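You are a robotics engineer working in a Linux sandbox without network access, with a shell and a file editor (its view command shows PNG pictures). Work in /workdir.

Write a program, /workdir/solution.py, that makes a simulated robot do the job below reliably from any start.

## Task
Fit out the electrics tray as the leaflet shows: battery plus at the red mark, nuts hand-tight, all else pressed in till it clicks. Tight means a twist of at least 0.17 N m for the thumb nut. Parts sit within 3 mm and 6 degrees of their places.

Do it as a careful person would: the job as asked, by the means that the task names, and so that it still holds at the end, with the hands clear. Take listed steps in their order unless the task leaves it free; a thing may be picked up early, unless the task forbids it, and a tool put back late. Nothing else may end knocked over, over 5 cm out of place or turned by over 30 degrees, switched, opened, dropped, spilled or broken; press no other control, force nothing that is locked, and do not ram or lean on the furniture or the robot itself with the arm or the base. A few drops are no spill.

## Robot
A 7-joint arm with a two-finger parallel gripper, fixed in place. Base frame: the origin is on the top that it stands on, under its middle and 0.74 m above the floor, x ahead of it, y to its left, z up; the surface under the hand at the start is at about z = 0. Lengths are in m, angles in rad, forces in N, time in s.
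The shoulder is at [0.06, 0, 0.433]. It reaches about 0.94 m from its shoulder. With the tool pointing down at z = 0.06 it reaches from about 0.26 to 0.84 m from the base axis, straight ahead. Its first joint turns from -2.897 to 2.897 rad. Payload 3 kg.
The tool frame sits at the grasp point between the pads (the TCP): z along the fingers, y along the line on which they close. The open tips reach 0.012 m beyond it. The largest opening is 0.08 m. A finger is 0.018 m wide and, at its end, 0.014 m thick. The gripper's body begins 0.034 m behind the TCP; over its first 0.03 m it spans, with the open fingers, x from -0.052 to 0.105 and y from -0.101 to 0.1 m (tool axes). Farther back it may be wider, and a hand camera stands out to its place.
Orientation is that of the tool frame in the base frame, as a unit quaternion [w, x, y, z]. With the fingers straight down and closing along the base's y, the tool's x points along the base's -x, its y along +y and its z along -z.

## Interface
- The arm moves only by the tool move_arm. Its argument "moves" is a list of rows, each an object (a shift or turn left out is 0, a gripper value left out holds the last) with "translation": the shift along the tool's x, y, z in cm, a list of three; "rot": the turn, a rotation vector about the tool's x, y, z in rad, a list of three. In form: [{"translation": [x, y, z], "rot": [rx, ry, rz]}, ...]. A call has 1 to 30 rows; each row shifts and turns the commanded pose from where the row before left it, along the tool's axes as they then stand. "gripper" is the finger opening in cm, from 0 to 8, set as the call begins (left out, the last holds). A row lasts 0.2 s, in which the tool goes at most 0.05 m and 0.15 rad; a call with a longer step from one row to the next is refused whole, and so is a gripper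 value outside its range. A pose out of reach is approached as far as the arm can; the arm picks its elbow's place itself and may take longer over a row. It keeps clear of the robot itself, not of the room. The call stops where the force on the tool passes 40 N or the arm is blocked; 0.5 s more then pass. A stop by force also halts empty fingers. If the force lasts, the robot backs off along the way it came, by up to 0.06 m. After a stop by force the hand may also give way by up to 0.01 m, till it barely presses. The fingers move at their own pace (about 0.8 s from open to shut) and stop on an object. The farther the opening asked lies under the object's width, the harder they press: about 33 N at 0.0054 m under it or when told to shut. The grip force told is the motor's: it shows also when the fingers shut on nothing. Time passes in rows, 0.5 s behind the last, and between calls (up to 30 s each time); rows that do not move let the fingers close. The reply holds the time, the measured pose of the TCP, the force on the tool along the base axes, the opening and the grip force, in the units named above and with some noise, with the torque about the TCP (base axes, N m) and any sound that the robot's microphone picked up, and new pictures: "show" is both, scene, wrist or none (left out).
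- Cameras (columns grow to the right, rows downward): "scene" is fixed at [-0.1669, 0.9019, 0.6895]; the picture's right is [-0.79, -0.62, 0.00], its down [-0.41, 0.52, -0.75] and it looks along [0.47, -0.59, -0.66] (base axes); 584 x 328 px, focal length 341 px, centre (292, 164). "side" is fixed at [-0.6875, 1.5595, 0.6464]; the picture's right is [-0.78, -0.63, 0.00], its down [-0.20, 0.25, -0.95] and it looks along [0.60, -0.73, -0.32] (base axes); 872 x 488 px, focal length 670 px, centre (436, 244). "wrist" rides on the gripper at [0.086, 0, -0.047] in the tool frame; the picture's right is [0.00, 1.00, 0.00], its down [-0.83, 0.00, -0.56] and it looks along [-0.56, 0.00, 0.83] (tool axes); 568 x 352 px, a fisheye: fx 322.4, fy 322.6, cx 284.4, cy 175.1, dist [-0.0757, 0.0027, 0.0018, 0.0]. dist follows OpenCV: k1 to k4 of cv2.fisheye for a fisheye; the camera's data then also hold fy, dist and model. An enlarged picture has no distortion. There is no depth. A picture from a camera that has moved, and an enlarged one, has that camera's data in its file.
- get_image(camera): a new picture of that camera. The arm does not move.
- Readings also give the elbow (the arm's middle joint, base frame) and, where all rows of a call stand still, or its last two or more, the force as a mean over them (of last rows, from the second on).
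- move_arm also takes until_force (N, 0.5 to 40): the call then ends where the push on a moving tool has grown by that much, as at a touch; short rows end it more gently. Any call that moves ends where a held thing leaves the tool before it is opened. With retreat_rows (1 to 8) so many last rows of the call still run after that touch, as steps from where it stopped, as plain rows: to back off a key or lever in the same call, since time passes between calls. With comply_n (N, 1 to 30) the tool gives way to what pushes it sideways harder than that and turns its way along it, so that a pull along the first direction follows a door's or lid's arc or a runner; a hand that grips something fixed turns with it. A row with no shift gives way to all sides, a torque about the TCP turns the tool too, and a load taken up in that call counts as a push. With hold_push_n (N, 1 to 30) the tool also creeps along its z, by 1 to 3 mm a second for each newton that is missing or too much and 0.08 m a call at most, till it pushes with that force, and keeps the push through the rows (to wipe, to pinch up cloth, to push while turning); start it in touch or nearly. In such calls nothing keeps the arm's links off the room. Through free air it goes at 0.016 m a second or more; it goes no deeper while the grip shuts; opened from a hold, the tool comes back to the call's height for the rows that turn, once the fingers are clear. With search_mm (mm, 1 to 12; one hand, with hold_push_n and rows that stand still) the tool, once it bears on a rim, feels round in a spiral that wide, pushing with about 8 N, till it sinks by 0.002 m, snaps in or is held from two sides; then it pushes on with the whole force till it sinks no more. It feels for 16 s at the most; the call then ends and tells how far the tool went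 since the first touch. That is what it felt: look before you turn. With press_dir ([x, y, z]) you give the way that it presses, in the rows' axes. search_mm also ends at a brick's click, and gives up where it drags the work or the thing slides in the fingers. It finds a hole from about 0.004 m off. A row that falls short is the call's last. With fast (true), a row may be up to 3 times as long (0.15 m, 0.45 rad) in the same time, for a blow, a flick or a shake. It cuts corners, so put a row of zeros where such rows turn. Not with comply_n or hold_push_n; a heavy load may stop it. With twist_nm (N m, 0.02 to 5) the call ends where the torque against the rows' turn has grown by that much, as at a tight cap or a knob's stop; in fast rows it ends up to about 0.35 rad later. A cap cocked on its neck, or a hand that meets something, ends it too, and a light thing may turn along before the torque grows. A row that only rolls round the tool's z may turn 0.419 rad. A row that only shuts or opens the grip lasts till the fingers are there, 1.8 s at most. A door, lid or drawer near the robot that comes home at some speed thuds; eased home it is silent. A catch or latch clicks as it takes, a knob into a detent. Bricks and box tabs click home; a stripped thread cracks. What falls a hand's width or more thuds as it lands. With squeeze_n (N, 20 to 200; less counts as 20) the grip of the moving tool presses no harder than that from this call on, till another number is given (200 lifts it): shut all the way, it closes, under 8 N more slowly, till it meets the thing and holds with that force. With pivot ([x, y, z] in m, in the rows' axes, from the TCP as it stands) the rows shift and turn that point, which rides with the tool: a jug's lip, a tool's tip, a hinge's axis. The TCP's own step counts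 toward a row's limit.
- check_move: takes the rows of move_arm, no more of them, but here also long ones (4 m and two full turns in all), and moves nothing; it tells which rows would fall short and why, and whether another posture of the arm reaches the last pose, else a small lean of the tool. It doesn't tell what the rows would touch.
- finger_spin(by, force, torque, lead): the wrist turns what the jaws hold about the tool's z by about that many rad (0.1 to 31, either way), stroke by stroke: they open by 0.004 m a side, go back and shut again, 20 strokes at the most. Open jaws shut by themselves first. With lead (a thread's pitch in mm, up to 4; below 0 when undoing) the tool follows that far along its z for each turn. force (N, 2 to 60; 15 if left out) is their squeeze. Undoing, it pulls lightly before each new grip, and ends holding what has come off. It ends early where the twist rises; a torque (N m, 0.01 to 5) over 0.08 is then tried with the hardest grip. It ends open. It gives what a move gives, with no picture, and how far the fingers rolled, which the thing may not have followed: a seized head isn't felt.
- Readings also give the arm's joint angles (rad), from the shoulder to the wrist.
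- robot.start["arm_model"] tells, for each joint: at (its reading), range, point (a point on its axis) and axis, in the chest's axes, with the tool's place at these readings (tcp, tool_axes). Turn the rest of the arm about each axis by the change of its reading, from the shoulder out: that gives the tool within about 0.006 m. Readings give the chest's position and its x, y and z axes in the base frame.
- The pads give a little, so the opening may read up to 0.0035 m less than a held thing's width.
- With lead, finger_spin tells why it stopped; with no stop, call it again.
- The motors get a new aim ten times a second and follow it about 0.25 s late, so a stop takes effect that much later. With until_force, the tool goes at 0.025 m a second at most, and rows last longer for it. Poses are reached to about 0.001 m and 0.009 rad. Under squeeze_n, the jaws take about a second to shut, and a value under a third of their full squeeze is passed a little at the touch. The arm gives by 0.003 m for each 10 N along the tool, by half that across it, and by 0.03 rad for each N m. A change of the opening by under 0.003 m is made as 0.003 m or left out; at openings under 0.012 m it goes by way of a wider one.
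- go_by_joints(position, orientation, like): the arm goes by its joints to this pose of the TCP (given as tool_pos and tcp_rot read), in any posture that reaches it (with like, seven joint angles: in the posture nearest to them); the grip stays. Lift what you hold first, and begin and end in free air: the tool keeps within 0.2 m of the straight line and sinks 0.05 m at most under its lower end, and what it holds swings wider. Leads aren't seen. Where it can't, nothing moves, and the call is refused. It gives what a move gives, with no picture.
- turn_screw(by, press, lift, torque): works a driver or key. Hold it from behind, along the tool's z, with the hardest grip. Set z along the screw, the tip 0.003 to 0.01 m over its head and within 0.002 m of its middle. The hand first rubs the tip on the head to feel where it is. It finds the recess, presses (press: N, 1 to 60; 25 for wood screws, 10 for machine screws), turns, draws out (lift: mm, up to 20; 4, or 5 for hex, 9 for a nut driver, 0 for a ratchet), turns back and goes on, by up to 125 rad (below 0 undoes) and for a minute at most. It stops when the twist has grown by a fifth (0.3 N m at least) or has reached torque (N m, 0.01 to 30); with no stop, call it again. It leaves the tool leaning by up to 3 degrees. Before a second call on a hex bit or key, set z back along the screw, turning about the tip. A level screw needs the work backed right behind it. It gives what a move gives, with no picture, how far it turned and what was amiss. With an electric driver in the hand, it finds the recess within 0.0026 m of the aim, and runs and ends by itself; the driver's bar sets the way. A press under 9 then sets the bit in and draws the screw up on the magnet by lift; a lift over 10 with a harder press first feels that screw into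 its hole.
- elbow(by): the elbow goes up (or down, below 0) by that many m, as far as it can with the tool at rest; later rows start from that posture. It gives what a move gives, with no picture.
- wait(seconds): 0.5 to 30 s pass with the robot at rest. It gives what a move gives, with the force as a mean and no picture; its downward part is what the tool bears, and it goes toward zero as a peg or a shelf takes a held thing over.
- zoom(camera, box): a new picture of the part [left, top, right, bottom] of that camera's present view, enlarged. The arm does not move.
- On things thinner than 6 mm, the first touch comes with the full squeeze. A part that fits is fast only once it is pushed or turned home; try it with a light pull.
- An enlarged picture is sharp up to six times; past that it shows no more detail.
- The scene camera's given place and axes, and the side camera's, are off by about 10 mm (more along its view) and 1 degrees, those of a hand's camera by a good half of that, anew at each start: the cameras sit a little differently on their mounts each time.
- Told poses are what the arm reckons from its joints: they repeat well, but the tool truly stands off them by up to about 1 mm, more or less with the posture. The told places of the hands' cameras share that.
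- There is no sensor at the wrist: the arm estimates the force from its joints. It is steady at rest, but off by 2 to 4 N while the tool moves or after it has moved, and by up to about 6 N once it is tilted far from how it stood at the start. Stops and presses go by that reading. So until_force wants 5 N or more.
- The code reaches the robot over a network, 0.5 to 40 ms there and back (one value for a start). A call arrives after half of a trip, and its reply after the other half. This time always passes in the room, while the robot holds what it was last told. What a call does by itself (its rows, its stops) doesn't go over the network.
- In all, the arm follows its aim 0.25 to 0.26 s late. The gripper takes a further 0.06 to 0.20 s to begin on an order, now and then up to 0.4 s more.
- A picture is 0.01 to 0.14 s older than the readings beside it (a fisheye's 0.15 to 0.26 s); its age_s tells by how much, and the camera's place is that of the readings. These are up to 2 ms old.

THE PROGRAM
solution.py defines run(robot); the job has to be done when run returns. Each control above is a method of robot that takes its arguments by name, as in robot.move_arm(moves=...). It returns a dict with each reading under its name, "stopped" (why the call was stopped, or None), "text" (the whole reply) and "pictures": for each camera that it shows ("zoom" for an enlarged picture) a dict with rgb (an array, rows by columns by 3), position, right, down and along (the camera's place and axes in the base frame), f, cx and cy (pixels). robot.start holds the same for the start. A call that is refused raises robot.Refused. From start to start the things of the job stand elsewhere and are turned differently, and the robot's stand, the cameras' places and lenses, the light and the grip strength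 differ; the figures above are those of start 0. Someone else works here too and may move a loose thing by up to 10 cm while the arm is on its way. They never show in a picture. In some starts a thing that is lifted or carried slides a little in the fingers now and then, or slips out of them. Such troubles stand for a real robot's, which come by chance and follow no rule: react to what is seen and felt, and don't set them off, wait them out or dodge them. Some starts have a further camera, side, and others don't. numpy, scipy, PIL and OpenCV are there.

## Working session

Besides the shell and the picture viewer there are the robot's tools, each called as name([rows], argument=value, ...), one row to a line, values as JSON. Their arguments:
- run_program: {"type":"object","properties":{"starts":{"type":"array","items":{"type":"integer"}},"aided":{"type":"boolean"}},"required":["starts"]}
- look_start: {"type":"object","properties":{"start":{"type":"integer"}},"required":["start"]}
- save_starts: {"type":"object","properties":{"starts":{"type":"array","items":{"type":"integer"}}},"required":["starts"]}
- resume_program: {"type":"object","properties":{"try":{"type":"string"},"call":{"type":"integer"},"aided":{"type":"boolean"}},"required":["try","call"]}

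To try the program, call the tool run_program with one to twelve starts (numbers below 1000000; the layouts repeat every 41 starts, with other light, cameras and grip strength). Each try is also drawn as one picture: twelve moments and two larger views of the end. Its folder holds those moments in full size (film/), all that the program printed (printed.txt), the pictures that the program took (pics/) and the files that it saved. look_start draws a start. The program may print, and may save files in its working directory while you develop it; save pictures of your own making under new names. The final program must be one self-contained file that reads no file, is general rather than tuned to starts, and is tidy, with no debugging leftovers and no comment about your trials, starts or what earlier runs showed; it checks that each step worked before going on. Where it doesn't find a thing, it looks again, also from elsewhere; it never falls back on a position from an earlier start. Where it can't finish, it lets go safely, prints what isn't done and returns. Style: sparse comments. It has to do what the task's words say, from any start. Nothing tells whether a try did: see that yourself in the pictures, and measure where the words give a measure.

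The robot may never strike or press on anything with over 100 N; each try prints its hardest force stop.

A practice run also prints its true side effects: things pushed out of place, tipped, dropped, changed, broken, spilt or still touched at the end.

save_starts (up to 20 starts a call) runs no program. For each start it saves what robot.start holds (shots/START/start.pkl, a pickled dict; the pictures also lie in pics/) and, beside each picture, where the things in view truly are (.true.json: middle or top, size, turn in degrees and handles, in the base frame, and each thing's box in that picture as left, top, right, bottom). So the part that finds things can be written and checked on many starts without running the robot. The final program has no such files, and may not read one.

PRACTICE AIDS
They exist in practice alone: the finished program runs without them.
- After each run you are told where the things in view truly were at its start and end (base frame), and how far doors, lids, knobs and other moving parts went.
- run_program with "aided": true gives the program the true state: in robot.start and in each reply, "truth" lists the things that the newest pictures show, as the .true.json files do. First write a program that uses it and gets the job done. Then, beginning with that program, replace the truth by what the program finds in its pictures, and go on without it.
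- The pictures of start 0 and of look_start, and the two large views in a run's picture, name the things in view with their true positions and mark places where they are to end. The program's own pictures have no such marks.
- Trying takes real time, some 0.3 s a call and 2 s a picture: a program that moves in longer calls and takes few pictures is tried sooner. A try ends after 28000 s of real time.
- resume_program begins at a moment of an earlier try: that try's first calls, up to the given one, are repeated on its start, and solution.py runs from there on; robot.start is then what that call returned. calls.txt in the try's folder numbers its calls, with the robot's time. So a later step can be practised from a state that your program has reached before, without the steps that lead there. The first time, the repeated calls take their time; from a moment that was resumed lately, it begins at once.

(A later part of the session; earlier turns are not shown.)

```bash
cd /workdir; cat src/40_bench.py src/45_parts.py src/47_search.py
```

```text
# ---------------------------------------------------------------- the bench

BOARD_TOP, PLATE_TOP = 9.0, 25.0
FUSE_SOCKETS = [(-108 + 20 * i, -48, 12.1, 26.1, 35) for i in range(6)]
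SOCKETS = FUSE_SOCKETS + [(-100, 4, 37.2, 31.2, 40.6), (-35, 4, 37.2, 31.2, 40.6),
                          (95, -40, 29.1, 29.1, 37), (95, 58, 37.1, 21.1, 37)]
ROUND_SOCKET = (30, 4, 36, 40.5)
STUDS = [(-115, 67), (25, 67)]
STUD_TOP = 131.0
LABELS = [(x, -77, 16.5, 12.6) for x, *_ in FUSE_SOCKETS] + [(-120, 42, 22.4, 22.4)]
HOLDERS = ([(180 + 31 * i, -10, 13.8, 28, 18.2) for i in range(6)]
           + [(190, 50, 39.8, 33.8, 22.7), (255, 50, 39.8, 33.8, 22.7), (205, 115, 39.8, 23.8, 17), (300, 115, 32, 32, 17)])
ROUND_HOLDER = (320, 50, 38, 22.7)
RESTS = [(x, 40, 5.7, 30, 15.5) for x in (-310, -220)]
RAIL = (0, 156, 719.5, 7.7, 19.4)


def walls(x, y, w, d, top, foot, thick=3.0):
    boxes = Boxes()
    for s in (-0.5, 0.5):
        boxes += Boxes.block(thick, d, (foot, top), x + s * (w - thick), y)
        boxes += Boxes.block(w, thick, (foot, top), x, y + s * (d - thick))
    return boxes


def round_wall(x, y, d, top, foot):
    R = rot(2, around(12))
    return Boxes(pose(R[:, :, 0] * (d / 2 - 1.5) + (x, y, (top + foot) / 2), R), [(1.5, d / 7.5, (top - foot) / 2)] * 12)


GROUND = (Boxes.span((-570, 600), (-355, 445), (-40, 0))
          + Boxes.span((-360, 360), (-110, 160), (-5, BOARD_TOP))
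          + Boxes.block(290, 200, (0, 18)) + Boxes.block(280, 190, (0, PLATE_TOP)))
NESTS = sum([walls(*s, PLATE_TOP) for s in SOCKETS] + [walls(*h, BOARD_TOP) for h in HOLDERS]
            + [Boxes.block(6, 30, (PLATE_TOP, 33), -58 + s, -48) for s in (-61, 61)]
            + [Boxes.block(w, d, (0, top), x, y) for x, y, w, d, top in RESTS + [RAIL]],
            walls(-45, 58, 122, 47, 49, PLATE_TOP)
            + round_wall(*ROUND_SOCKET, PLATE_TOP) + round_wall(*ROUND_HOLDER, BOARD_TOP))
FITTINGS = sum([Boxes.block(6, 6, (PLATE_TOP, STUD_TOP), *s) for s in STUDS], NESTS)
ROOM = (Boxes(pose((0, 333.5, 119), rot(0, -0.524)), (213, 30, 156))
        + Boxes.span((-900, 900), (440, 600), (0, 1500)) + Boxes.span((600, 1100), (-360, 440), (0, 130)))
STAND = (Boxes.span((-260, 144), (-131, 216), (66, 98)) + Boxes.drum(190, (98, 250), 40, 0)
         + Boxes.drum(170, (250, 520), 60, 0) + Boxes.block(90, 90, (66, 1200), -170, 170))


def tray_shape(step):
    shape = Shape(step)
    for x, y, w, d, top in SOCKETS:
        shape.box(w, d, (PLATE_TOP, top), x, y)
    x, y, d, top = ROUND_SOCKET
    shape.turned([(d, PLATE_TOP), (d, top)], x, y)
    for x, y, w, d in LABELS:
        shape.patch(w, d, (x, y, PLATE_TOP))
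    return shape


def bench_shape():
    shape = tray_shape(6).box(719.5, 269.3, (0, BOARD_TOP), 0, 25.2, toned=False)
    for x, y, w, d, top in HOLDERS[:-1] + RESTS + [RAIL, (0, 0, 289.7, 199.7, 17.9)]:
        shape.box(w, d, (BOARD_TOP, top), x, y, toned=False)
    return shape


TRAY, ROUGH_TRAY, BENCH = tray_shape(4), tray_shape(9), bench_shape()
TRAY_MIDDLE = np.array([-10, -10, 30.0])
TRAY_CORNERS = np.array(list(itertools.product((-140, 130), (-95, 80), [30.0])))


def white_balance(views):
    bare = np.r_[grid(range(20, 66, 4), range(-85, -35, 4), [PLATE_TOP]), grid(range(60, 130, 4), range(-10, 20, 4), [PLATE_TOP])]
    grey = np.median([np.median(sample(view.rgb, view.project(bare)[:, None])[:, 0], 0) for view in views], 0)
    return (grey[1] / grey).astype(np.float32)


def tray_candidates(view, count=2):
    """Likely poses of the tray in a view from high above, best first."""
    grain = 4.0
    centre = view.on_level(np.array(view.rgb.shape[1::-1]) / 2, 20)[0]
    xs, ys = centre[0] + steps(700, grain), centre[1] + steps(700, grain)
    rgb, valid = view.plan(xs, ys, 30)
    image = tone(rgb.astype(np.float32), 'bright')
    image[~valid] = np.median(image[valid])
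    image = cv2.GaussianBlur(image, (0, 0), 1.0)
    model = np.ones((440, 440), np.float32)
    model[120:320, 75:365] = 0
    x, y, d, _ = ROUND_SOCKET
    cv2.circle(model, (220 + x, 220 + y), 17, 1.6, 3)
    for level, thickness, marks in ((1.6, 3, SOCKETS), (1.3, -1, LABELS)):
        for x, y, w, d, *_ in marks:
            a, b = (np.round(220 + np.array([x, y]) + s * np.array([w - 2, d - 2]) / 2).astype(int) for s in (-1, 1))
            cv2.rectangle(model, tuple(a.tolist()), tuple(b.tolist()), level, thickness)
    model = cv2.GaussianBlur(model, (0, 0), grain)
    X, Y = np.meshgrid(*[steps(184, grain)] * 2)
    found = []
    for yaw in around(120):
        uv = np.stack([X, Y], -1) @ rot(2, yaw)[:2, :2]
        mask = (abs(uv) < (157, 110)).all(-1)
        template = sample(model, uv + 220)
        template = ((template - template[mask].mean()) * mask).astype(np.float32)
        mask = mask.astype(np.float32)
        total, squares = (cv2.matchTemplate(v, mask, cv2.TM_CCORR) for v in (image, image ** 2))
        spread = np.sqrt(np.maximum(squares - total ** 2 / mask.sum(), 0.03 * mask.sum()))
        score = cv2.matchTemplate(image, template, cv2.TM_CCORR) / spread / np.linalg.norm(template)
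        i, j = np.unravel_index(score.argmax(), score.shape)
        found.append((score[i, j], pose((xs[j + len(X) // 2], ys[i + len(X) // 2], 0), rot(2, yaw))))
    best = []
    for score, T in sorted(found, key=lambda item: -item[0]):
        if all(abs(T - other)[:3, :3].max() > 0.3 for _, other in best):
            best.append((score, T))
    return [T for _, T in best[:count]]


def tray_in(view, T, reach=21, blockers=Boxes()):
    """The tray's pose near T in one view, and the share of its edges that the picture confirms."""
    centre = carry(T, [TRAY_MIDDLE])[0]
    patch = Patch(view, centre, 170, 'bright', 0.5, blockers)
    sight = unit(centre - view.eye)
    for slack, far, turn in ((3, reach, 0.06), (1.5, 3, 0.015)):
        poses = np.array([moved(T, np.r_[sight * depth, 0, 0, yaw], TRAY_MIDDLE)
                          for yaw in steps(turn, slack / 150) for depth in steps(far * 0.8, 2 * slack)])
        shifts = grid(steps(far, slack), steps(far, slack), [0])
        scores = patch.sweep(ROUGH_TRAY, poses, shifts, slack)
        i, j = np.unravel_index(scores.argmax(), scores.shape)
        T = shifted(poses[i], shifts[j])
    T = fit(TRAY, [patch], T, [8, 8, 8, 0.02, 0.02, 0.02], (2.5, 1.5, 1, 0.6), TRAY_MIDDLE)
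    good, due = support(TRAY, [patch], T)
    return T, good / max(due, 300)


# ---------------------------------------------------------------- the parts

def fuse_shape(shape):
    shape.box(4.6, 19, (7, 19))
    for y in (-4.7, 4.7):
        shape.box(0.8, 5.5, (0, 7), 0, y, toned=False, weight=1.5)
    return shape


def relay_shape(shape):
    shape.box(30, 24, (11, 38), fillet=0.6)
    for x, y in grid((-8, 8), (-7, 7)):
        shape.box(6.3, 0.8, (0, 11), x, y, toned=False, weight=0.7)
    return shape.strokes((-9, 0, 38), (9, 0, 38), EYE[1], UP, 8, 45)


def flasher_shape(shape):
    shape.turned([(28.2, 11), (28.2, 40), (24.2, 42)])
    for x, y in grid((-5.3, 5.3), (-7, 7)):
        shape.box(6, 0.8, (0, 11), x, y, toned=False)
    return shape


def regulator_shape(shape):
    shape.box(22, 22, (0, 14), fillet=0.6).box(41.5, 41.5, (14, 26.6), toned=False, faces=False)
    for x in steps(20, 6.65):
        first, inner = len(shape.p), abs(x) < 19
        shape.box(2.1, 41.5, (26.6, 37.8), x, toned=False, weight=0.35 if inner else 0.8, faces=False)
        shape.kind[first:] = shape.MARK if inner else shape.CREASE
    return shape


def ignition_shape(shape):
    return shape.box(51.8, 22.2, (14, 54), fillet=1.5).box(30, 14, (0, 14), toned=False, fillet=0.6)


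def battery_shape(shape):
    shape.box(113, 38, (0, 85), fillet=1.5)
    for x in (-40, 40):
        shape.ring(16, 85.5, x, -9, weight=2).turned([(8, 85.5), (8, 93)], x, -9)
    shape.face(rot(2, around(6))[:, :, 0] * 6.2 + (-40, -9, 85.5), UP, 2000, False)
    return shape


def bar_shape(shape):
    shape.box(158, 14, (0, 4)).box(48, 14, (4, 12))
    for x, (z, facing) in itertools.product((-70, 70), ((0, -1), (4, 1))):
        shape.ring(7.5, z, x, 0, facing, weight=2)
    return shape


def nut_shape(shape):
    return shape.turned([(24.5, 0), (24.5, 15)]).ring(7, 15).ring(7, 0, facing=-1)


def cap_shape(shape):
    shape.circle(7.8, 10, 0, 0, (1, 0), (1, 0), shape.MARK, False)
    return shape.turned([(15.6, 0), (15.6, 13.7), (13.6, 15)]).ring(9, 0, facing=-1, weight=2)


def cover_shape(shape):
    return shape.box(132, 34, (0, 22.6))


def sphere_points(n):
    z, a = 1 - (2 * np.arange(n) + 1) / n, np.arange(n) * PI * (3 - np.sqrt(5))
    return rot(2, a) @ rot(1, np.arccos(z))


class Kind:
    """A sort of part. Its fold tells how many turns about its z axis look alike; 0 is round."""

    def __init__(self, name, colour, build, boxes, fold=2, sides=(0, PI / 2), accent='grey'):
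        self.name, self.colour, self.accent, self.boxes, self.fold = name, colour, accent, boxes, fold
        self.corners = boxes.corners()
        self.centre = boxes.T[0, :3, 3]
        self.core = boxes.h[0]
        self.round = len(boxes.h) >= 4
        if self.round:
            self.core = self.core[[0, 0, 2]]
            rings = boxes.T[::4, 2, 3, None] + np.outer(boxes.h[::4, 2], (-1, 1))
            self.corners = np.concatenate([rot(2, around(24))[:, :, 0] * r + UP * z
                                           for r, zs in zip(boxes.h[::4, 0], rings) for z in zs])
        self.top = self.centre[2] + self.core[2]
        self.radius = norm(self.corners - self.centre).max()
        self.slack = np.clip(self.radius / 8, 2, 4)
        girth = 0.8 * np.sort(boxes.h[0])[1]
        self.shape = build(Shape(np.clip(self.radius / 9, 2, 4), girth))
        self.rough = build(Shape(np.clip(self.radius / 3.2, 4, 12), girth))
        self.rests = np.array([EYE, rot(0, PI)] + [rot(0, PI / 2) @ rot(2, side) for side in sides])
        turns = around(4 * int(1.2 * self.radius / self.slack + 1))
        self.rolls = turns[:len(turns) // fold if fold else 1]
        self.resting = np.concatenate([rot(2, self.rolls if i < 2 else turns) @ R for i, R in enumerate(self.rests)])
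        self.heights = -self.lowest(self.placed(self.resting, np.zeros(3)))

    def leaning(self):
        rolls = around(24)[:24 // self.fold if self.fold else 1]
        return (sphere_points(150)[:, None] @ rot(2, rolls)).reshape(-1, 3, 3)

    def placed(self, R, middle):
        return pose(middle - R @ self.centre, R)

    def middle(self, T):
        return carry(T, [self.centre])[..., 0, :]

    def lowest(self, T):
        return carry(T, self.corners)[..., 2].min(-1)


FUSE_BOXES = Boxes.block(5, 19, (7, 19)) + Boxes.block(1, 15, (0, 7))
FUSES = {amps: Kind('%d A fuse' % amps, colour, fuse_shape, FUSE_BOXES)
         for amps, colour in ((5, 'orange'), (10, 'red'), (15, 'blue'), (20, 'yellow'), (30, 'green'))}
RELAY = Kind('relay', 'black', relay_shape, Boxes.block(30, 24, (11, 38)) + Boxes.block(23, 1, (0, 11), 0, -7)
             + Boxes.block(23, 1, (0, 11), 0, 7))
FLASHER = Kind('flasher', 'orange', flasher_shape, Boxes.drum(28, (11, 42)) + Boxes.drum(19, (0, 11)),
               sides=around(8)[:4])
REGULATOR = Kind('regulator', 'grey', regulator_shape, Boxes.block(42, 42, (14, 38)) + Boxes.block(22, 22, (0, 14)))
IGNITION = Kind('ignition unit', 'blue', ignition_shape, Boxes.block(52, 22, (14, 54)) + Boxes.block(30, 14, (0, 14)))
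BATTERY = Kind('battery', 'grey', battery_shape, Boxes.block(113, 38, (0, 85)) + Boxes.block(8, 8, (85, 94), -40, -9)
               + Boxes.block(8, 8, (85, 94), 40, -9), 1, around(4), 'red')
BAR = Kind('bar', 'brass', bar_shape, Boxes.block(48, 14, (0, 12)) + Boxes.block(158, 14, (0, 4)), sides=[0])
NUT = Kind('thumb nut', 'brass', nut_shape, Boxes.drum(24.5, (0, 15)), 0, [0])
RED_CAP, BLACK_CAP = (Kind(name + ' cap', colour, cap_shape, Boxes.drum(16, (0, 15)), 0, [0])
                      for name, colour in (('red', 'red'), ('black', 'black')))
COVER = Kind('fuse cover', 'grey', cover_shape, Boxes.block(132, 34, (0, 23)), sides=[0])


# ---------------------------------------------------------------- finding parts in pictures

TABLE = (-530, 530, -260, 232)
PRINTED = sum([Boxes.block(w + 3, d + 3, (24, 26), x, y) for x, y, w, d in LABELS], Boxes())


class Find:
    """A pose of a part, and how well the pictures bear it out."""

    def __init__(self, kind, T, patches, resting):
        if kind is NUT and T[2, 2] < 0:
            T = T @ pose(2 * kind.centre, rot(0, PI))
        self.kind, self.T, self.resting = kind, T, resting
        good, due = support(kind.shape, patches, T)
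        self.share = good / max(due, 0.25 * kind.radius * len(patches), 3 * kind.radius)
        self.hidden = due < 4 * kind.radius
        sunk = -min(clearance(kind.boxes, T, NESTS)[0, 0], clearance(kind.boxes, T, GROUND).min())
        afloat = clearance(kind.boxes, T, GROUND + patches[0].blockers).min()
        self.score = ((good - 0.45 * due + 0.03 * due * resting * (1 + 0.7 * T[2, 2])) / kind.radius
                      - max(sunk - 1.5, 0) - np.clip(0.3 * (afloat - 1.5), 0, 1.2))


def ground_level(points, things=Boxes()):
    """The height of the floor, or of a broad and level thing on it, under each point."""
    broad = (things.T[:, 2, 2] > 0.99) & (things.h.min(1) > 11) & (things.h[:, 0] > 50) & (things.T[:, 2, 3] < 80)
    floors = GROUND + Boxes(things.T[broad], things.h[broad])
    inside = (abs(floors.local(points)) <= floors.h)[..., :2].all(-1)
    return (inside * (floors.T[:, 2, 3] + floors.h[:, 2])).max(-1)


def level_with(kind, T):
    """T turned onto the nearest face that the part can rest on, and the angle that this takes."""
    ups = kind.rests[:, 2]
    if kind.round:
        ups = np.array([UP, -UP, unit(T[2, :3] * (1, 1, 0))])
    else:
        ups = np.r_[ups, -ups]
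    up = T[:3, :3] @ ups[(ups @ T[2, :3]).argmax()]
    angle = angle_between(up, UP)
    return moved(T, np.r_[0, 0, 0, unit(np.cross(up, UP)) * angle], kind.centre), angle


def refine(kind, patches, T, resting, reach=None, rise=0.5):
    reach = reach or 1.2 * kind.slack
    turn = reach / kind.radius
    spread = [reach, reach, rise, 1e-5, 1e-5, turn] if resting else [reach] * 3 + [2 * turn] * 3
    for reaches in ((reach, 0.7 * reach), (max(0.45 * reach, 1), 0.9, 0.7)):
        T = fit(kind.shape, patches, T, spread, reaches, kind.centre)
    return Find(kind, T, patches, resting)


def settle(kind, patches, T, reach=None):
    """The best pose near T: free, or at rest on a face."""
    free = refine(kind, patches, T, False, reach)
    flat, angle = level_with(kind, free.T)
    if angle > 0.2:
        return free
    low, level = kind.lowest(flat), ground_level(kind.middle(flat), patches[0].blockers)
    flat = shifted(flat, UP * (level - low) * (abs(level - low) < 2.5))
    return max(free, refine(kind, patches, flat, True, 1.5), key=lambda find: find.score)


def patches_round(kind, views, centre, radius, blockers):
    probes = centre + grid((-1, 1), (-1, 1), [0]) * min(radius, 15)
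    blockers = blockers.near(centre, radius + 90)
    views = [view for view in views if view.holds(view.project(probes)).sum() > 2]
    return [Patch(view, centre, radius + 6, kind.colour, 0.3 + kind.radius / 250, blockers, kind.accent) for view in views]


def colour_votes(kind, views, points, ignored):
    """How much of the part's colour the views show round each point."""
    total, count = np.zeros(points.shape[:-1]), np.zeros(points.shape[:-1])
    for view in views:
        k = min(1, norm(view.middle - view.eye) / view.f)
        uv = view.project(points)
        if not view.holds(uv).any():
            continue
        small = cv2.resize(view.rgb, None, fx=k, fy=k, interpolation=cv2.INTER_AREA) * view.gains
        valid = cv2.resize(view.valid, small.shape[1::-1], interpolation=cv2.INTER_NEAREST)
        for corners in carry(inv(view.T), (ignored + view.blockers).corners()).reshape(-1, 8, 3):
            if corners[:, 2].min() > 5:
                cv2.fillConvexPoly(valid, cv2.convexHull((view.pixel(corners) * k).astype(np.int32)), 0)
        maps = np.dstack([belief(tone(small, kind.colour.replace('black', 'grey'))) * valid, valid]).astype(np.float32)
        maps = cv2.GaussianBlur(maps, (0, 0), 0.45 * np.sort(kind.boxes.h[0])[1])
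        votes = np.array([sample(maps, layer) for layer in (uv + 0.5) * k - 0.5]) * view.holds(uv)[..., None]
        total += votes[..., 0]
        count += votes[..., 1]
    return total / (count + 0.25)


def best_few(kind, patches, rotations, middles, count):
    """The best-supported combinations of a rotation and a place for the part's middle."""
    centre = middles.mean(0)
    poses = kind.placed(rotations[0], centre + rotations[1][:, None] * UP)
    scores = sum(patch.sweep(kind.rough, poses, middles - centre, kind.slack) for patch in patches)
    where, tops = scores.argmax(1), scores.max(1)
    poses = shifted(poses, middles[where] - centre)
    probes = carry(poses, [kind.centre - UP * kind.radius, kind.centre + UP * kind.radius])
    across = poses[:, :3, 0] * (kind.fold > 0)
    chosen = []
    while len(chosen) < count and tops.max() > 0:
        i = tops.argmax()
        chosen.append(poses[i])
        aligned = across @ across[i] if kind.fold == 1 else abs(across @ across[i])
        tops[(norm(probes - probes[i]).max(1) < 0.55 * kind.radius) & (aligned >= 0.85 * aligned[i])] = 0
    return chosen


def best_of(kind, finds, known):
    finds = [find for find in finds if find and clearance(kind.boxes, find.T, known).min() > -3]
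    return max(finds, key=lambda find: find.score, default=None)


def search_among(kind, views, places, middles, known, sure=0.75):
    """The best pose of a part that rests on one of the places or leans with its middle at one of the middles."""
    centre = places.mean(0) + UP * kind.heights.mean()
    patches = patches_round(kind, views, centre, norm(places - places.mean(0)).max() + kind.radius, FITTINGS + known)
    if not patches:
        return None
    finds = [refine(kind, patches, T, True) for lift in ((0, 6.5) if kind is BAR else (0,))
             for T in best_few(kind, patches, (kind.resting, kind.heights), places + UP * lift, 4)]
    best = best_of(kind, finds, known)
    best = best and best_of(kind, [best, settle(kind, patches, best.T)], known)
    if not best or best.share < sure:
        rotations = kind.leaning()
        leaning = best_few(kind, patches, (rotations, np.zeros(len(rotations))), middles, 5)
        best = best_of(kind, [best] + [settle(kind, patches, T) for T in leaning], known)
    return best


def floor_of(region, step, things=Boxes()):
    X, Y = np.meshgrid(np.arange(*region[:2], step), np.arange(*region[2:], step))
    return np.dstack([X, Y, ground_level(np.dstack([X, Y, 0 * X]), things)])


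def search_near(kind, views, centre, reach, known, sure=0.75):
    offsets = steps(reach, kind.slack)
    places = centre + grid(offsets, offsets, [0])
    places[:, 2] = ground_level(places, known)
    return search_among(kind, views, places, centre + grid(*[steps(1, 1) * 1.5 * kind.slack] * 3), known, sure)


def search_by_colour(kind, views, region, known, ignored):
    floor = floor_of(region, kind.slack, known)
    levels = np.arange(kind.heights.min(), kind.heights.max() + 8, 1.5 * kind.slack)
    ignored = ignored + known + (Boxes(GROUND.T[2], GROUND.h[2] + (0, 0, 14)) if kind.colour not in HUES else PRINTED)
    votes = colour_votes(kind, views, floor + UP * levels[:, None, None, None], ignored)
    peaks = votes.max(0)
    count, labels = cv2.connectedComponents((peaks > 0.3).astype(np.uint8))
    best = None
    for mask in sorted((labels == i for i in range(1, count)), key=lambda mask: -np.sort(peaks[mask])[-12:].sum())[:6]:
        mask = mask & (peaks > 0.6 * peaks[mask].max())
        places = floor[cv2.dilate(mask.astype(np.uint8), np.ones((3, 3), np.uint8)) > 0]
        k, n = np.unravel_index(np.argsort(-votes[:, mask].ravel())[:60], (len(levels), mask.sum()))
        best = best_of(kind, [best, search_among(kind, views, places, floor[mask][n] + UP * levels[k, None], known)], known)
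        if best and best.share > 0.8:
            break
    return best


def search_by_outline(kind, views, region, known, ignored):
    """Tries resting poses all over the region, whatever the colours."""
    floor = floor_of(region, 1.3 * kind.slack, known)
    tops = []
    for strip in np.array_split(floor, floor.shape[0] // 28 + 1):
        for tile in np.array_split(strip, floor.shape[1] // 28 + 1, 1):
            places = tile.reshape(-1, 3)
            places = places[(known + ignored).distance(places + UP * kind.heights.min()).min(1) > kind.core.min()]
            centre = tile.mean((0, 1))
            patches = patches_round(kind, views, centre, np.ptp(tile[..., :2], axis=(0, 1)).max() * 0.7 + kind.radius, Boxes())
            if len(places) and patches:
                poses = kind.placed(kind.resting, centre + kind.heights[:, None] * UP)
                scores = sum(patch.sweep(kind.rough, poses, places - centre, kind.slack) for patch in patches)
                i, j = np.unravel_index(scores.argmax(), scores.shape)
                tops.append((scores[i, j] / np.sqrt(len(patches)), kind.middle(poses[i]) + places[j] - centre))
    tops.sort(key=lambda top: -top[0])
    return best_of(kind, [search_near(kind, views, middle, 2 * kind.slack, known) for _, middle in tops[:4]], known)


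def search(kind, views, region, known, ignored):
    """The best pose of a part of this kind in the region, or None."""
    best = search_by_colour(kind, views, region, known, ignored)
    if not best or best.share < 0.62:
        best = best_of(kind, [best, search_by_outline(kind, views, region, known, ignored)], known)
    return best
```

```bash
cd /workdir; cat src/50_station.py src/60_planning.py
```

```text
# ---------------------------------------------------------------- moving about and looking

BERTH = 22.0


class Station:
    """The arm and its camera at the bench."""

    def __init__(self, robot):
        self.robot = robot
        self.arm = Arm(robot)
        self.joints = self.arm.joints
        self.lens = robot.start['pictures']['wrist']
        self.mount = inv(self.arm.told) @ View([self.lens], None, 0).mount
        self.correction = np.eye(4)
        self.gains = np.ones(3, np.float32)
        self.fixed = STAND
        self.loose = Boxes()
        self.load = Boxes()

    def obstacles(self):
        return self.fixed + self.loose

    def arm_clearance(self, q, obstacles=None):
        centres, radii = self.joints.balls(q)
        obstacles = self.obstacles() if obstacles is None else obstacles
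        return (obstacles.distance(carry(self.arm.base, centres)).min(-1) - radii).min(-1)

    def posture(self, T, also=(), obstacles=None, margin=12):
        """The easiest clear posture at T from which the other poses can be reached, and its strain."""
        to_base = inv(self.arm.base)
        q = self.joints.postures(to_base @ T)
        strain = self.joints.strain(q)
        for _ in range(5):
            if not len(q) or strain.min() > 3:
                break
            best = strain.argmin()
            way = [q[best]]
            for other in also:
                way.append(self.joints.follow(way[-1], to_base @ other))
                if way[-1] is None or self.joints.slack(way[-1]) < 0.04:
                    break
            else:
                if self.arm_clearance(np.array(way), obstacles).min() > margin:
                    return way[-1], float(self.joints.strain(np.array(way)).max())
            keep = abs(q - q[best]).max(1) > 0.35
            q, strain = q[keep], strain[keep]
        return None, np.inf

    def gaps(self, q):
        """The room round the hand and round the arm's links in each posture."""
        movers = fingers(self.arm.width, self.arm.width) + HAND + self.load
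        T = self.arm.base @ self.joints.forward(q)
        return clearance(movers, T, self.obstacles(), BERTH).min(1), np.minimum(self.arm_clearance(q), BERTH)

    def hazard(self, a, b):
        """The cost of swinging between two postures: for passing close to things, and for carrying a load high."""
        length = abs(b - a).max()
        count = 6 + max(14 * length, norm(self.joints.forward(a) - self.joints.forward(b)).sum() / 25)
        q = a + np.linspace(0, 1, int(count))[:, None] * (b - a)
        hand, links = self.gaps(q)
        if hand.min() < min(hand[0], hand[-1], 7) - 1.5 or links.min() < min(links[0], links[-1], 14) - 3:
            return np.inf
        p = self.joints.forward(q)[:, :3, 3]
        due = np.minimum(hand[0] + 0.15 * norm(p - p[0]), hand[-1] + 0.15 * norm(p - p[-1]))
        height = bool(len(self.load.h)) * max(p[:, 2].mean() - 80, 0)
        return 0.5 * (np.minimum(due, BERTH) - hand - 1).clip(0).max() + length * height / 100

    def raised(self, q, height):
        T = self.arm.base @ self.joints.forward(q)
        if T[2, 3] >= height:
            return q
        outward = unit((T[:3, 3] - self.arm.base[:3, 3]) * (1, 1, 0))
        for out in (0, 50, 110, -60):
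            up = self.joints.follow(q, inv(self.arm.base) @ shifted(T, UP * (height - T[2, 3]) + outward * out))
            if up is not None and self.joints.slack(up) > 0.02:
                return up
        return q

    def stopovers(self, ends):
        ends = [*ends, ends.mean(0)]
        stops = [self.raised(end, height) for end in ends for height in (115, 150, 200, 280, 380)]
        for end, (shoulder, elbow) in itertools.product(ends, ((0, 2.1), (-0.45, 2.4))):
            stops += [np.r_[end[0], shoulder, 0, elbow, end[4:]], np.r_[end[0], shoulder, 0, elbow, 0, 1.1, end[6]]]
        stops = np.unique(stops, axis=0)
        return stops[np.minimum(*self.gaps(stops)) > 7]

    def travel(self, T, q):
        """Goes through free air to T, which the posture q reaches, as low as is safe."""
        stops = np.array([self.arm.q, q])
        if self.hazard(*stops) > 0.8:
            stops = np.r_[stops, self.stopovers(stops)]
        costs = abs(stops[:, None] - stops).max(-1) + 0.5
        known = set()
        while True:
            onward = dijkstra(np.where(costs < np.inf, costs, 0), indices=1, return_predecessors=True)[1]
            if onward[0] < 0:
                raise Trouble('there is no clear way to a place')
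            way = [0]
            while way[-1] != 1:
                way.append(onward[way[-1]])
            legs = [leg for leg in zip(way, way[1:]) if leg not in known]
            if not legs:
                break
            for i, j in legs:
                costs[i, j] = costs[j, i] = costs[i, j] + self.hazard(stops[i], stops[j])
                known |= {(i, j), (j, i)}
        for i in way[1:-1]:
            self.arm.swing(stops[i])
        self.arm.swing(q, T)

    def camera(self, T):
        return T @ self.mount @ self.correction

    def zoom(self, boxes):
        self.arm.rest()
        pictures = [self.robot.zoom(camera='wrist', box=box)['pictures']['zoom'] for box in boxes]
        return self.register(View(pictures, self.arm.told, self.arm.width))

    def register(self, view):
        view.T = self.arm.base @ view.mount @ self.correction
        view.gains = self.gains
        view.blockers = fingers(view.opening, view.opening).at(self.arm.base @ view.told)
        return view

    def shoot(self, points, grain=0.5):
        """A view that takes in the points, with pixels of at most about grain mm."""
        p = carry(inv(self.camera(self.arm.T)), points)
        xy = np.clip(p[:, :2] / np.maximum(p[:, 2:], 10), (-0.7, -0.58), (0.7, 0.5))
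        lo, extent = xy.min(0), np.maximum(np.ptp(xy, axis=0), 0.05)
        counts = np.ceil(extent / (540 * grain / max(p[:, 2].mean(), 40)))
        half = max(0.525 * (extent / counts).max(), 0.14)
        boxes = []
        for tile in grid(*map(range, counts.astype(int))):
            corners = lo + extent * (tile + 0.5) / counts + half * grid((-1, 1), (-1, 1))
            theta = np.arctan(norm(corners))
            radius = theta * (1 + self.lens['dist'][0] * theta ** 2) * self.lens['f']
            uv = unit(corners) * radius[:, None] + (self.lens['cx'], self.lens['cy'])
            u, v = np.clip(uv, 0, self.lens['rgb'].shape[1::-1]).round().T
            boxes.append([int(u[:2].max()), int(v[::2].max()), int(u[2:].min()), int(v[1::2].min())])
        view = self.zoom(boxes)
        view.middle = np.mean(points, 0)
        return view

    def relate(self, view, blockers=Boxes()):
        """Sets the view right by the bench's edges in it; returns the correction."""
        patch = Patch(view, view.middle, 600, 'bright', blockers=blockers)
        drift = inv(fit(BENCH, [patch], np.eye(4), [0.8] * 3 + [0.002] * 3, (2, 1.5, 1, 0.7), view.middle))
        view.T, view.blockers = drift @ view.T, view.blockers.at(drift)
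        return drift

    def viewpoint(self, target, distance, bearing, slant=0.55, freedom=0.8):
        """A clear pose from which the camera sees the target from about this bearing and slant."""
        turn, lower, above, far = grid(steps(freedom, 0.2), (0, -0.15, 0.2), (0.15, 0, 0.3), (1, 1.25, 1.55, 2)).T
        R = tool(bearing + turn + PI, 0.6 - slant - lower - above)
        sight = (rot(2, bearing + turn) @ rot(1, slant + lower))[:, :, 2]
        eyes = target + sight * (distance * far)[:, None]
        T = pose(eyes - R @ self.mount[:3, 3], R)
        cost = abs(turn) + 1.5 * abs(lower) + 2 * abs(above - 0.15) + 1.5 * (far - 1)
        obstacles = self.obstacles()
        movers = fingers(self.arm.width, self.arm.width) + HAND + self.load
        cost += 9 * (clearance(movers, T, obstacles, 25).min(1) < 25)
        cost += 2 * obstacles.hide(target + sight * 22, eyes)
        best = (8, None, None)
        for i in np.argsort(cost):
            if cost[i] >= best[0]:
                break
            q, strain = self.posture(T[i], margin=25)
            best = min(best, (cost[i] + strain, T[i], q), key=lambda item: item[0])
        if best[1] is None:
            raise Trouble('no place to look from')
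        return best[1:]

    def find_tray(self):
        def overlook(azimuth):
            T = pose(rot(2, azimuth) @ (390, 0, 400), tool(azimuth, 0.45))
            self.arm.swing(self.posture(T)[0], T)

        if self.arm.T[2, 3] < 330:
            self.arm.nudge(UP * (330 - self.arm.T[2, 3]))
        for azimuth in (0.2, 0.9, -0.6, -1.4, 1.6):
            overlook(azimuth)
            for T in tray_candidates(self.zoom([[0, 0, *self.lens['rgb'].shape[1::-1]]])):
                if 250 < norm(T[:2, 3]) < 700 and T[0, 3] > 0:
                    overlook(np.arctan2(T[1, 3], T[0, 3]))
                    T, share = tray_in(self.shoot(carry(T, TRAY_CORNERS), 1), T)
                    if share > 0.4:
                        return self.set_board(T)
        raise Trouble('the tray was not found')

    def set_board(self, T):
        """T is the board's pose in the robot's frame."""
        middle = carry(T, [TRAY_MIDDLE])[0]
        R = rot(2, np.arctan2(T[1, 0], T[0, 0]))
        self.arm.base = inv(pose((middle - R @ TRAY_MIDDLE) * (1, 1, 0), R))
        self.nominal = self.arm.base
        self.stand = STAND.at(self.arm.base)
        self.fixed = GROUND + FITTINGS + ROOM + self.stand

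    def survey(self, turn=0.0):
        """Views of the whole bench, from both sides."""
        views = []
        for x, bearing in ((-330, 0), (-330, PI), (0, PI), (0, 0), (330, PI), (330, 0)):
            try:
                self.travel(*self.viewpoint(np.array([x, 20.0, 10]), 400, bearing + turn, 0.45))
            except Trouble:
                continue
            views.append(self.shoot(grid((x - 200, x + 200), (-230, 245), [10]), 0.55))
        return views

    def calibrate(self):
        """Finds the camera's true place on the hand and the board's on the table; returns a survey."""
        views, trays = [], []
        for bearing in (-PI / 2, PI, PI / 2, 0, 2.4, -0.8, 0.8, -2.4):
            aside = rot(2, bearing)[:, 1] * 70 * (-1) ** len(views)
            try:
                self.travel(*self.viewpoint(TRAY_MIDDLE + aside, 280, bearing, 0.45, 0.4))
            except Trouble:
                continue
            view = self.shoot(TRAY_CORNERS)
            T, share = tray_in(view, np.eye(4))
            if share > 0.4:
                views.append(view)
                trays.append(inv(view.T) @ T)
            if len(views) == 4:
                break
        if len(views) < 3:
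            raise Trouble('the tray could not be measured')

        def board(x):
            return pose((x[6], x[7], 0), rot(2, x[8]))

        def place(x):
            return inv(self.arm.base @ np.array([view.mount for view in views]) @ moved(np.eye(4), x)) @ board(x)

        def adopt(x):
            self.correction = moved(np.eye(4), x)
            self.set_board(inv(self.arm.base) @ board(x))
            for view in views:
                self.register(view)
            x[6:] = 0

        spread = np.array([6, 6, 12, 0.015, 0.015, 0.015, 30, 30, 0.1])
        probes = TRAY_MIDDLE + grid((-90, 90), (-50, 50), [0])
        x = np.zeros(9)
        for _ in range(3):
            miss = [carry(place(x + d), probes).ravel() for d in np.r_[[0 * x], np.diag(spread * 1e-3)]]
            J, r = np.transpose(miss[1:] - miss[0]) * 1e3, miss[0] - carry(np.array(trays), probes).ravel()
            x += np.linalg.solve(J.T @ J + np.eye(9), -J.T @ r - x / spread) * spread
        adopt(x)
        self.gains = white_balance(views)
        survey = self.survey()
        views += survey
        patches = [Patch(view, view.middle, 600, 'bright') for view in views]
        adopt(align(BENCH, patches, place, spread, (5, 4, 3, 2, 1.5, 1, 0.7), x))
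        return survey


# ---------------------------------------------------------------- choosing grips

STEP = 3.0
HOVER = 30.0
FLOOR = Boxes.block(2000, 2000, (-40, 0))


def pinches(kind, T, skewed):
    """Lines to close the fingers on: the line, the normal of the faces that it meets, and the skew between them."""
    R = T[:3, :3]
    normals = list(R.T)
    if kind.round:
        level = unit(np.cross(R[:, 2], UP)) if abs(R[2, 2]) < 0.999 else R[:, 0]
        normals = [R[:, 2]] + [spin(R[:, 2] * a) @ level for a in around(24)[:12]]
    if not skewed:
        return [(n, n, 0.0) for n in normals if abs(n[2]) < 0.4]
    lines = []
    for n in normals[:2] if kind.round and abs(R[2, 2]) < 0.8 else normals:
        for turn, roll in grid(steps(0.6, 0.2), steps(0.22, 0.11)):
            line = (rot(2, np.arctan2(n[1], n[0]) + turn) @ rot(1, roll))[:, 0]
            skew = angle_between(line, n)
            if 0.05 < skew < np.clip(14 / kind.radius, 0.25, 0.8) and not (turn and kind.round and abs(R[2, 2]) > 0.8):
                lines.append((line, n, skew))
    return lines


class Grips:
    """Ways to pinch a part that lies at T: the tool's poses in the part's frame (G) and in the board's (P)."""
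    PAD = grid(np.arange(-8.5, 9), [0], np.arange(-8.5, TIP))

    def __init__(self, part, T, obstacles, skewed):
        kind = part.kind
        tilts = steps(0.7, 0.35) if skewed else steps(1.05, 0.0875 if kind.radius < 18 and not kind.round else 0.131)
        found = [self.on_line(kind, T, tilts, *pinch) for pinch in pinches(kind, T, skewed)]
        found = [item for item in found if item] or [(np.zeros((0, 4, 4)), [], [], [])]
        self.G, self.width, self.cost, self.flush = (np.concatenate(column) for column in zip(*found))
        self.P, self.obstacles = T @ self.G, obstacles
        self.room, self.ways = np.full(len(self.G), np.nan), np.tile(UP, (len(self.G), 1))
        pinned = clearance(kind.boxes, shifted(T, np.outer((0, 6, 14, 24), UP)), obstacles).min(1)
        self.cost += 3 * (pinned[1:].min() < min(pinned[0], 0) - 1.5)
        for P in part.failed:
            self.cost += 2.5 * (abs(self.P - P)[:, :3, 1:3].max((1, 2)) < 0.2) * (norm(self.P[:, :3, 3] - P[:3, 3]) < 6)

    def access(self, index):
        """The cost of getting the fingers into these grips, from above or else along their length."""
        new = np.unique(index[np.isnan(self.room[index])])
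        self.room[new] = passage(self.P[new], self.width[new], UP, self.obstacles)
        new = new[(self.room[new] > 1.5) & (self.P[new, 2, 2] > -0.95)]
        along = passage(self.P[new], self.width[new], -self.P[new, :3, 2], self.obstacles) + 0.7
        new, along = new[along < self.room[new]], along[along < self.room[new]]
        self.room[new], self.ways[new] = along, -self.P[new, :3, 2]
        return self.room[index]

    def on_line(self, kind, T, tilts, line, normal, skew):
        corners = carry(T, kind.corners)
        reach = corners @ line
        width = np.ptp(reach)
        if width > 68:
            return None
        middle = kind.middle(T)
        middle = middle + line * ((reach.max() + reach.min()) / 2 - middle @ line)
        endwise = abs(normal @ T[:3, 2]) > 0.9
        first = T[:3, 0] if endwise else T[:3, 2]
        plane = np.array([first, np.cross(normal, first)])
        half = abs(plane @ T[:3, :3]) @ kind.core
        if endwise:
            half = np.minimum(half, np.maximum(abs(kind.corners[kind.corners[:, 2] < 0.1, :2]).max(0), 2.3))
        if kind.round:
            half = 0.8 * half if endwise else np.array([kind.core[2], 3])
        down = unit(line * line[2] - UP)
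        side = np.cross(line, down)
        wide, tall = half @ abs(plane @ side), half @ abs(plane[:, 2])
        top = middle[2] + tall
        levels = np.linspace(max(corners[:, 2].min() + 0.7, top - 24), top - 2.2, int(np.clip(2 * tall, 3, 9)))
        offsets = np.unique(np.r_[np.linspace(-1, 1, 7 if skew else 11) * (wide + 7), 0])
        tilt, offset, level = grid(tilts, offsets, levels).T
        z = np.outer(np.cos(tilt), down) + np.outer(np.sin(tilt), side)
        R = np.stack([np.cross(line, z), np.broadcast_to(line, z.shape), z], -1)
        drop = abs(R[:, 2]) @ (9, width / 2 + 15, TIP)
        p = np.outer(offset, side) + np.outer((level + drop - middle[2]) / down[2], down)
        pad = ((plane @ R) @ self.PAD.T + (p @ plane.T)[..., None]).astype(np.float32)
        touch = (abs(pad) < half[:, None]).all(1)
        area = touch.sum(1)
        lever = norm((pad * touch[:, None]).sum(2) / np.maximum(area, 1)[:, None] @ plane * (1, 1, 0.2))
        ample = min(2.4 * half.prod(), 260)
        cost = (0.45 * np.maximum(ample / np.maximum(area, 1), 1) + lever * (0.25 if kind is BATTERY else 0.04)
                + 0.5 * tilt ** 2 + 3 * abs(line[2]) + 0.7 * endwise + (1.5 + 4 * skew) * (skew > 0))
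        keep = area > max(0.16 * ample, 7)
        G = inv(T) @ pose(middle + p[keep], R[keep])
        G = np.r_[G, G @ pose(R=rot(2, PI))]
        return G, np.full(len(G), round(width, 1)), np.tile(cost[keep], 2), np.full(len(G), not skew)


def tightness(gap):
    return np.where(gap > -0.8, 3 / np.clip(gap + 1, 0.2, 6) - 0.5, np.inf)


def passage(P, width, way, obstacles, ground=GROUND, length=HOVER, spare=1.0):
    """The cost of the hand's coming down to the poses P from the directions way, with its fingers just open."""
    cost = np.zeros(len(P))
    way = np.broadcast_to(way, (len(P), 3))
    for w in np.unique(width):
        jaws = fingers(w, w + 2 * spare)
        tips = Boxes(jaws.T[:2], jaws.h[:2])
        index = np.nonzero(np.broadcast_to(width, len(P)) == w)[0]
        gap = np.full(len(index), 5.0)
        stages = [(tips, 0, obstacles, 0), (tips, 0, ground, None), (HAND, 0, obstacles + ground, 2), (jaws, 0, obstacles, 0)]
        stages += [(jaws, far, obstacles + ground, 0) for far in (4.5, 11, 20) if far < length]
        stages += [(jaws + HAND, far, obstacles + ground, 1) for far in np.arange(length, 8, -15)]
        for movers, far, things, margin in stages:
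            gaps = clearance(movers, shifted(P[index], way[index] * far), things, 5 + (margin or 0)).min(1)
            gap = np.where(gaps > 0.2, gap, -1) if margin is None else np.minimum(gap, gaps - margin)
            cost[index] = tightness(gap)
            index, gap = index[gap > -0.8], gap[gap > -0.8]
    return cost


def cheapest(costs, extras, limit=np.inf, budget=6000):
    """The index with the least cost once the extra costs, which are slow to reckon, are added; and that cost."""
    order = np.argsort(costs)[:budget]
    best = None
    for first in range(0, len(order), 300):
        index = order[first:first + 300]
        total = costs[index]
        for extra in extras[:-1]:
            index, total = index[total < limit], total[total < limit]
            total = total + extra(index) if len(index) else total
        for k in np.argsort(total):
            if total[k] >= limit:
                break
            cost = total[k] + extras[-1](index[k])
            if cost < limit:
                best, limit = index[k], cost
        if costs[order[first]] >= limit:
            break
    return best, limit if best is not None else np.inf
```

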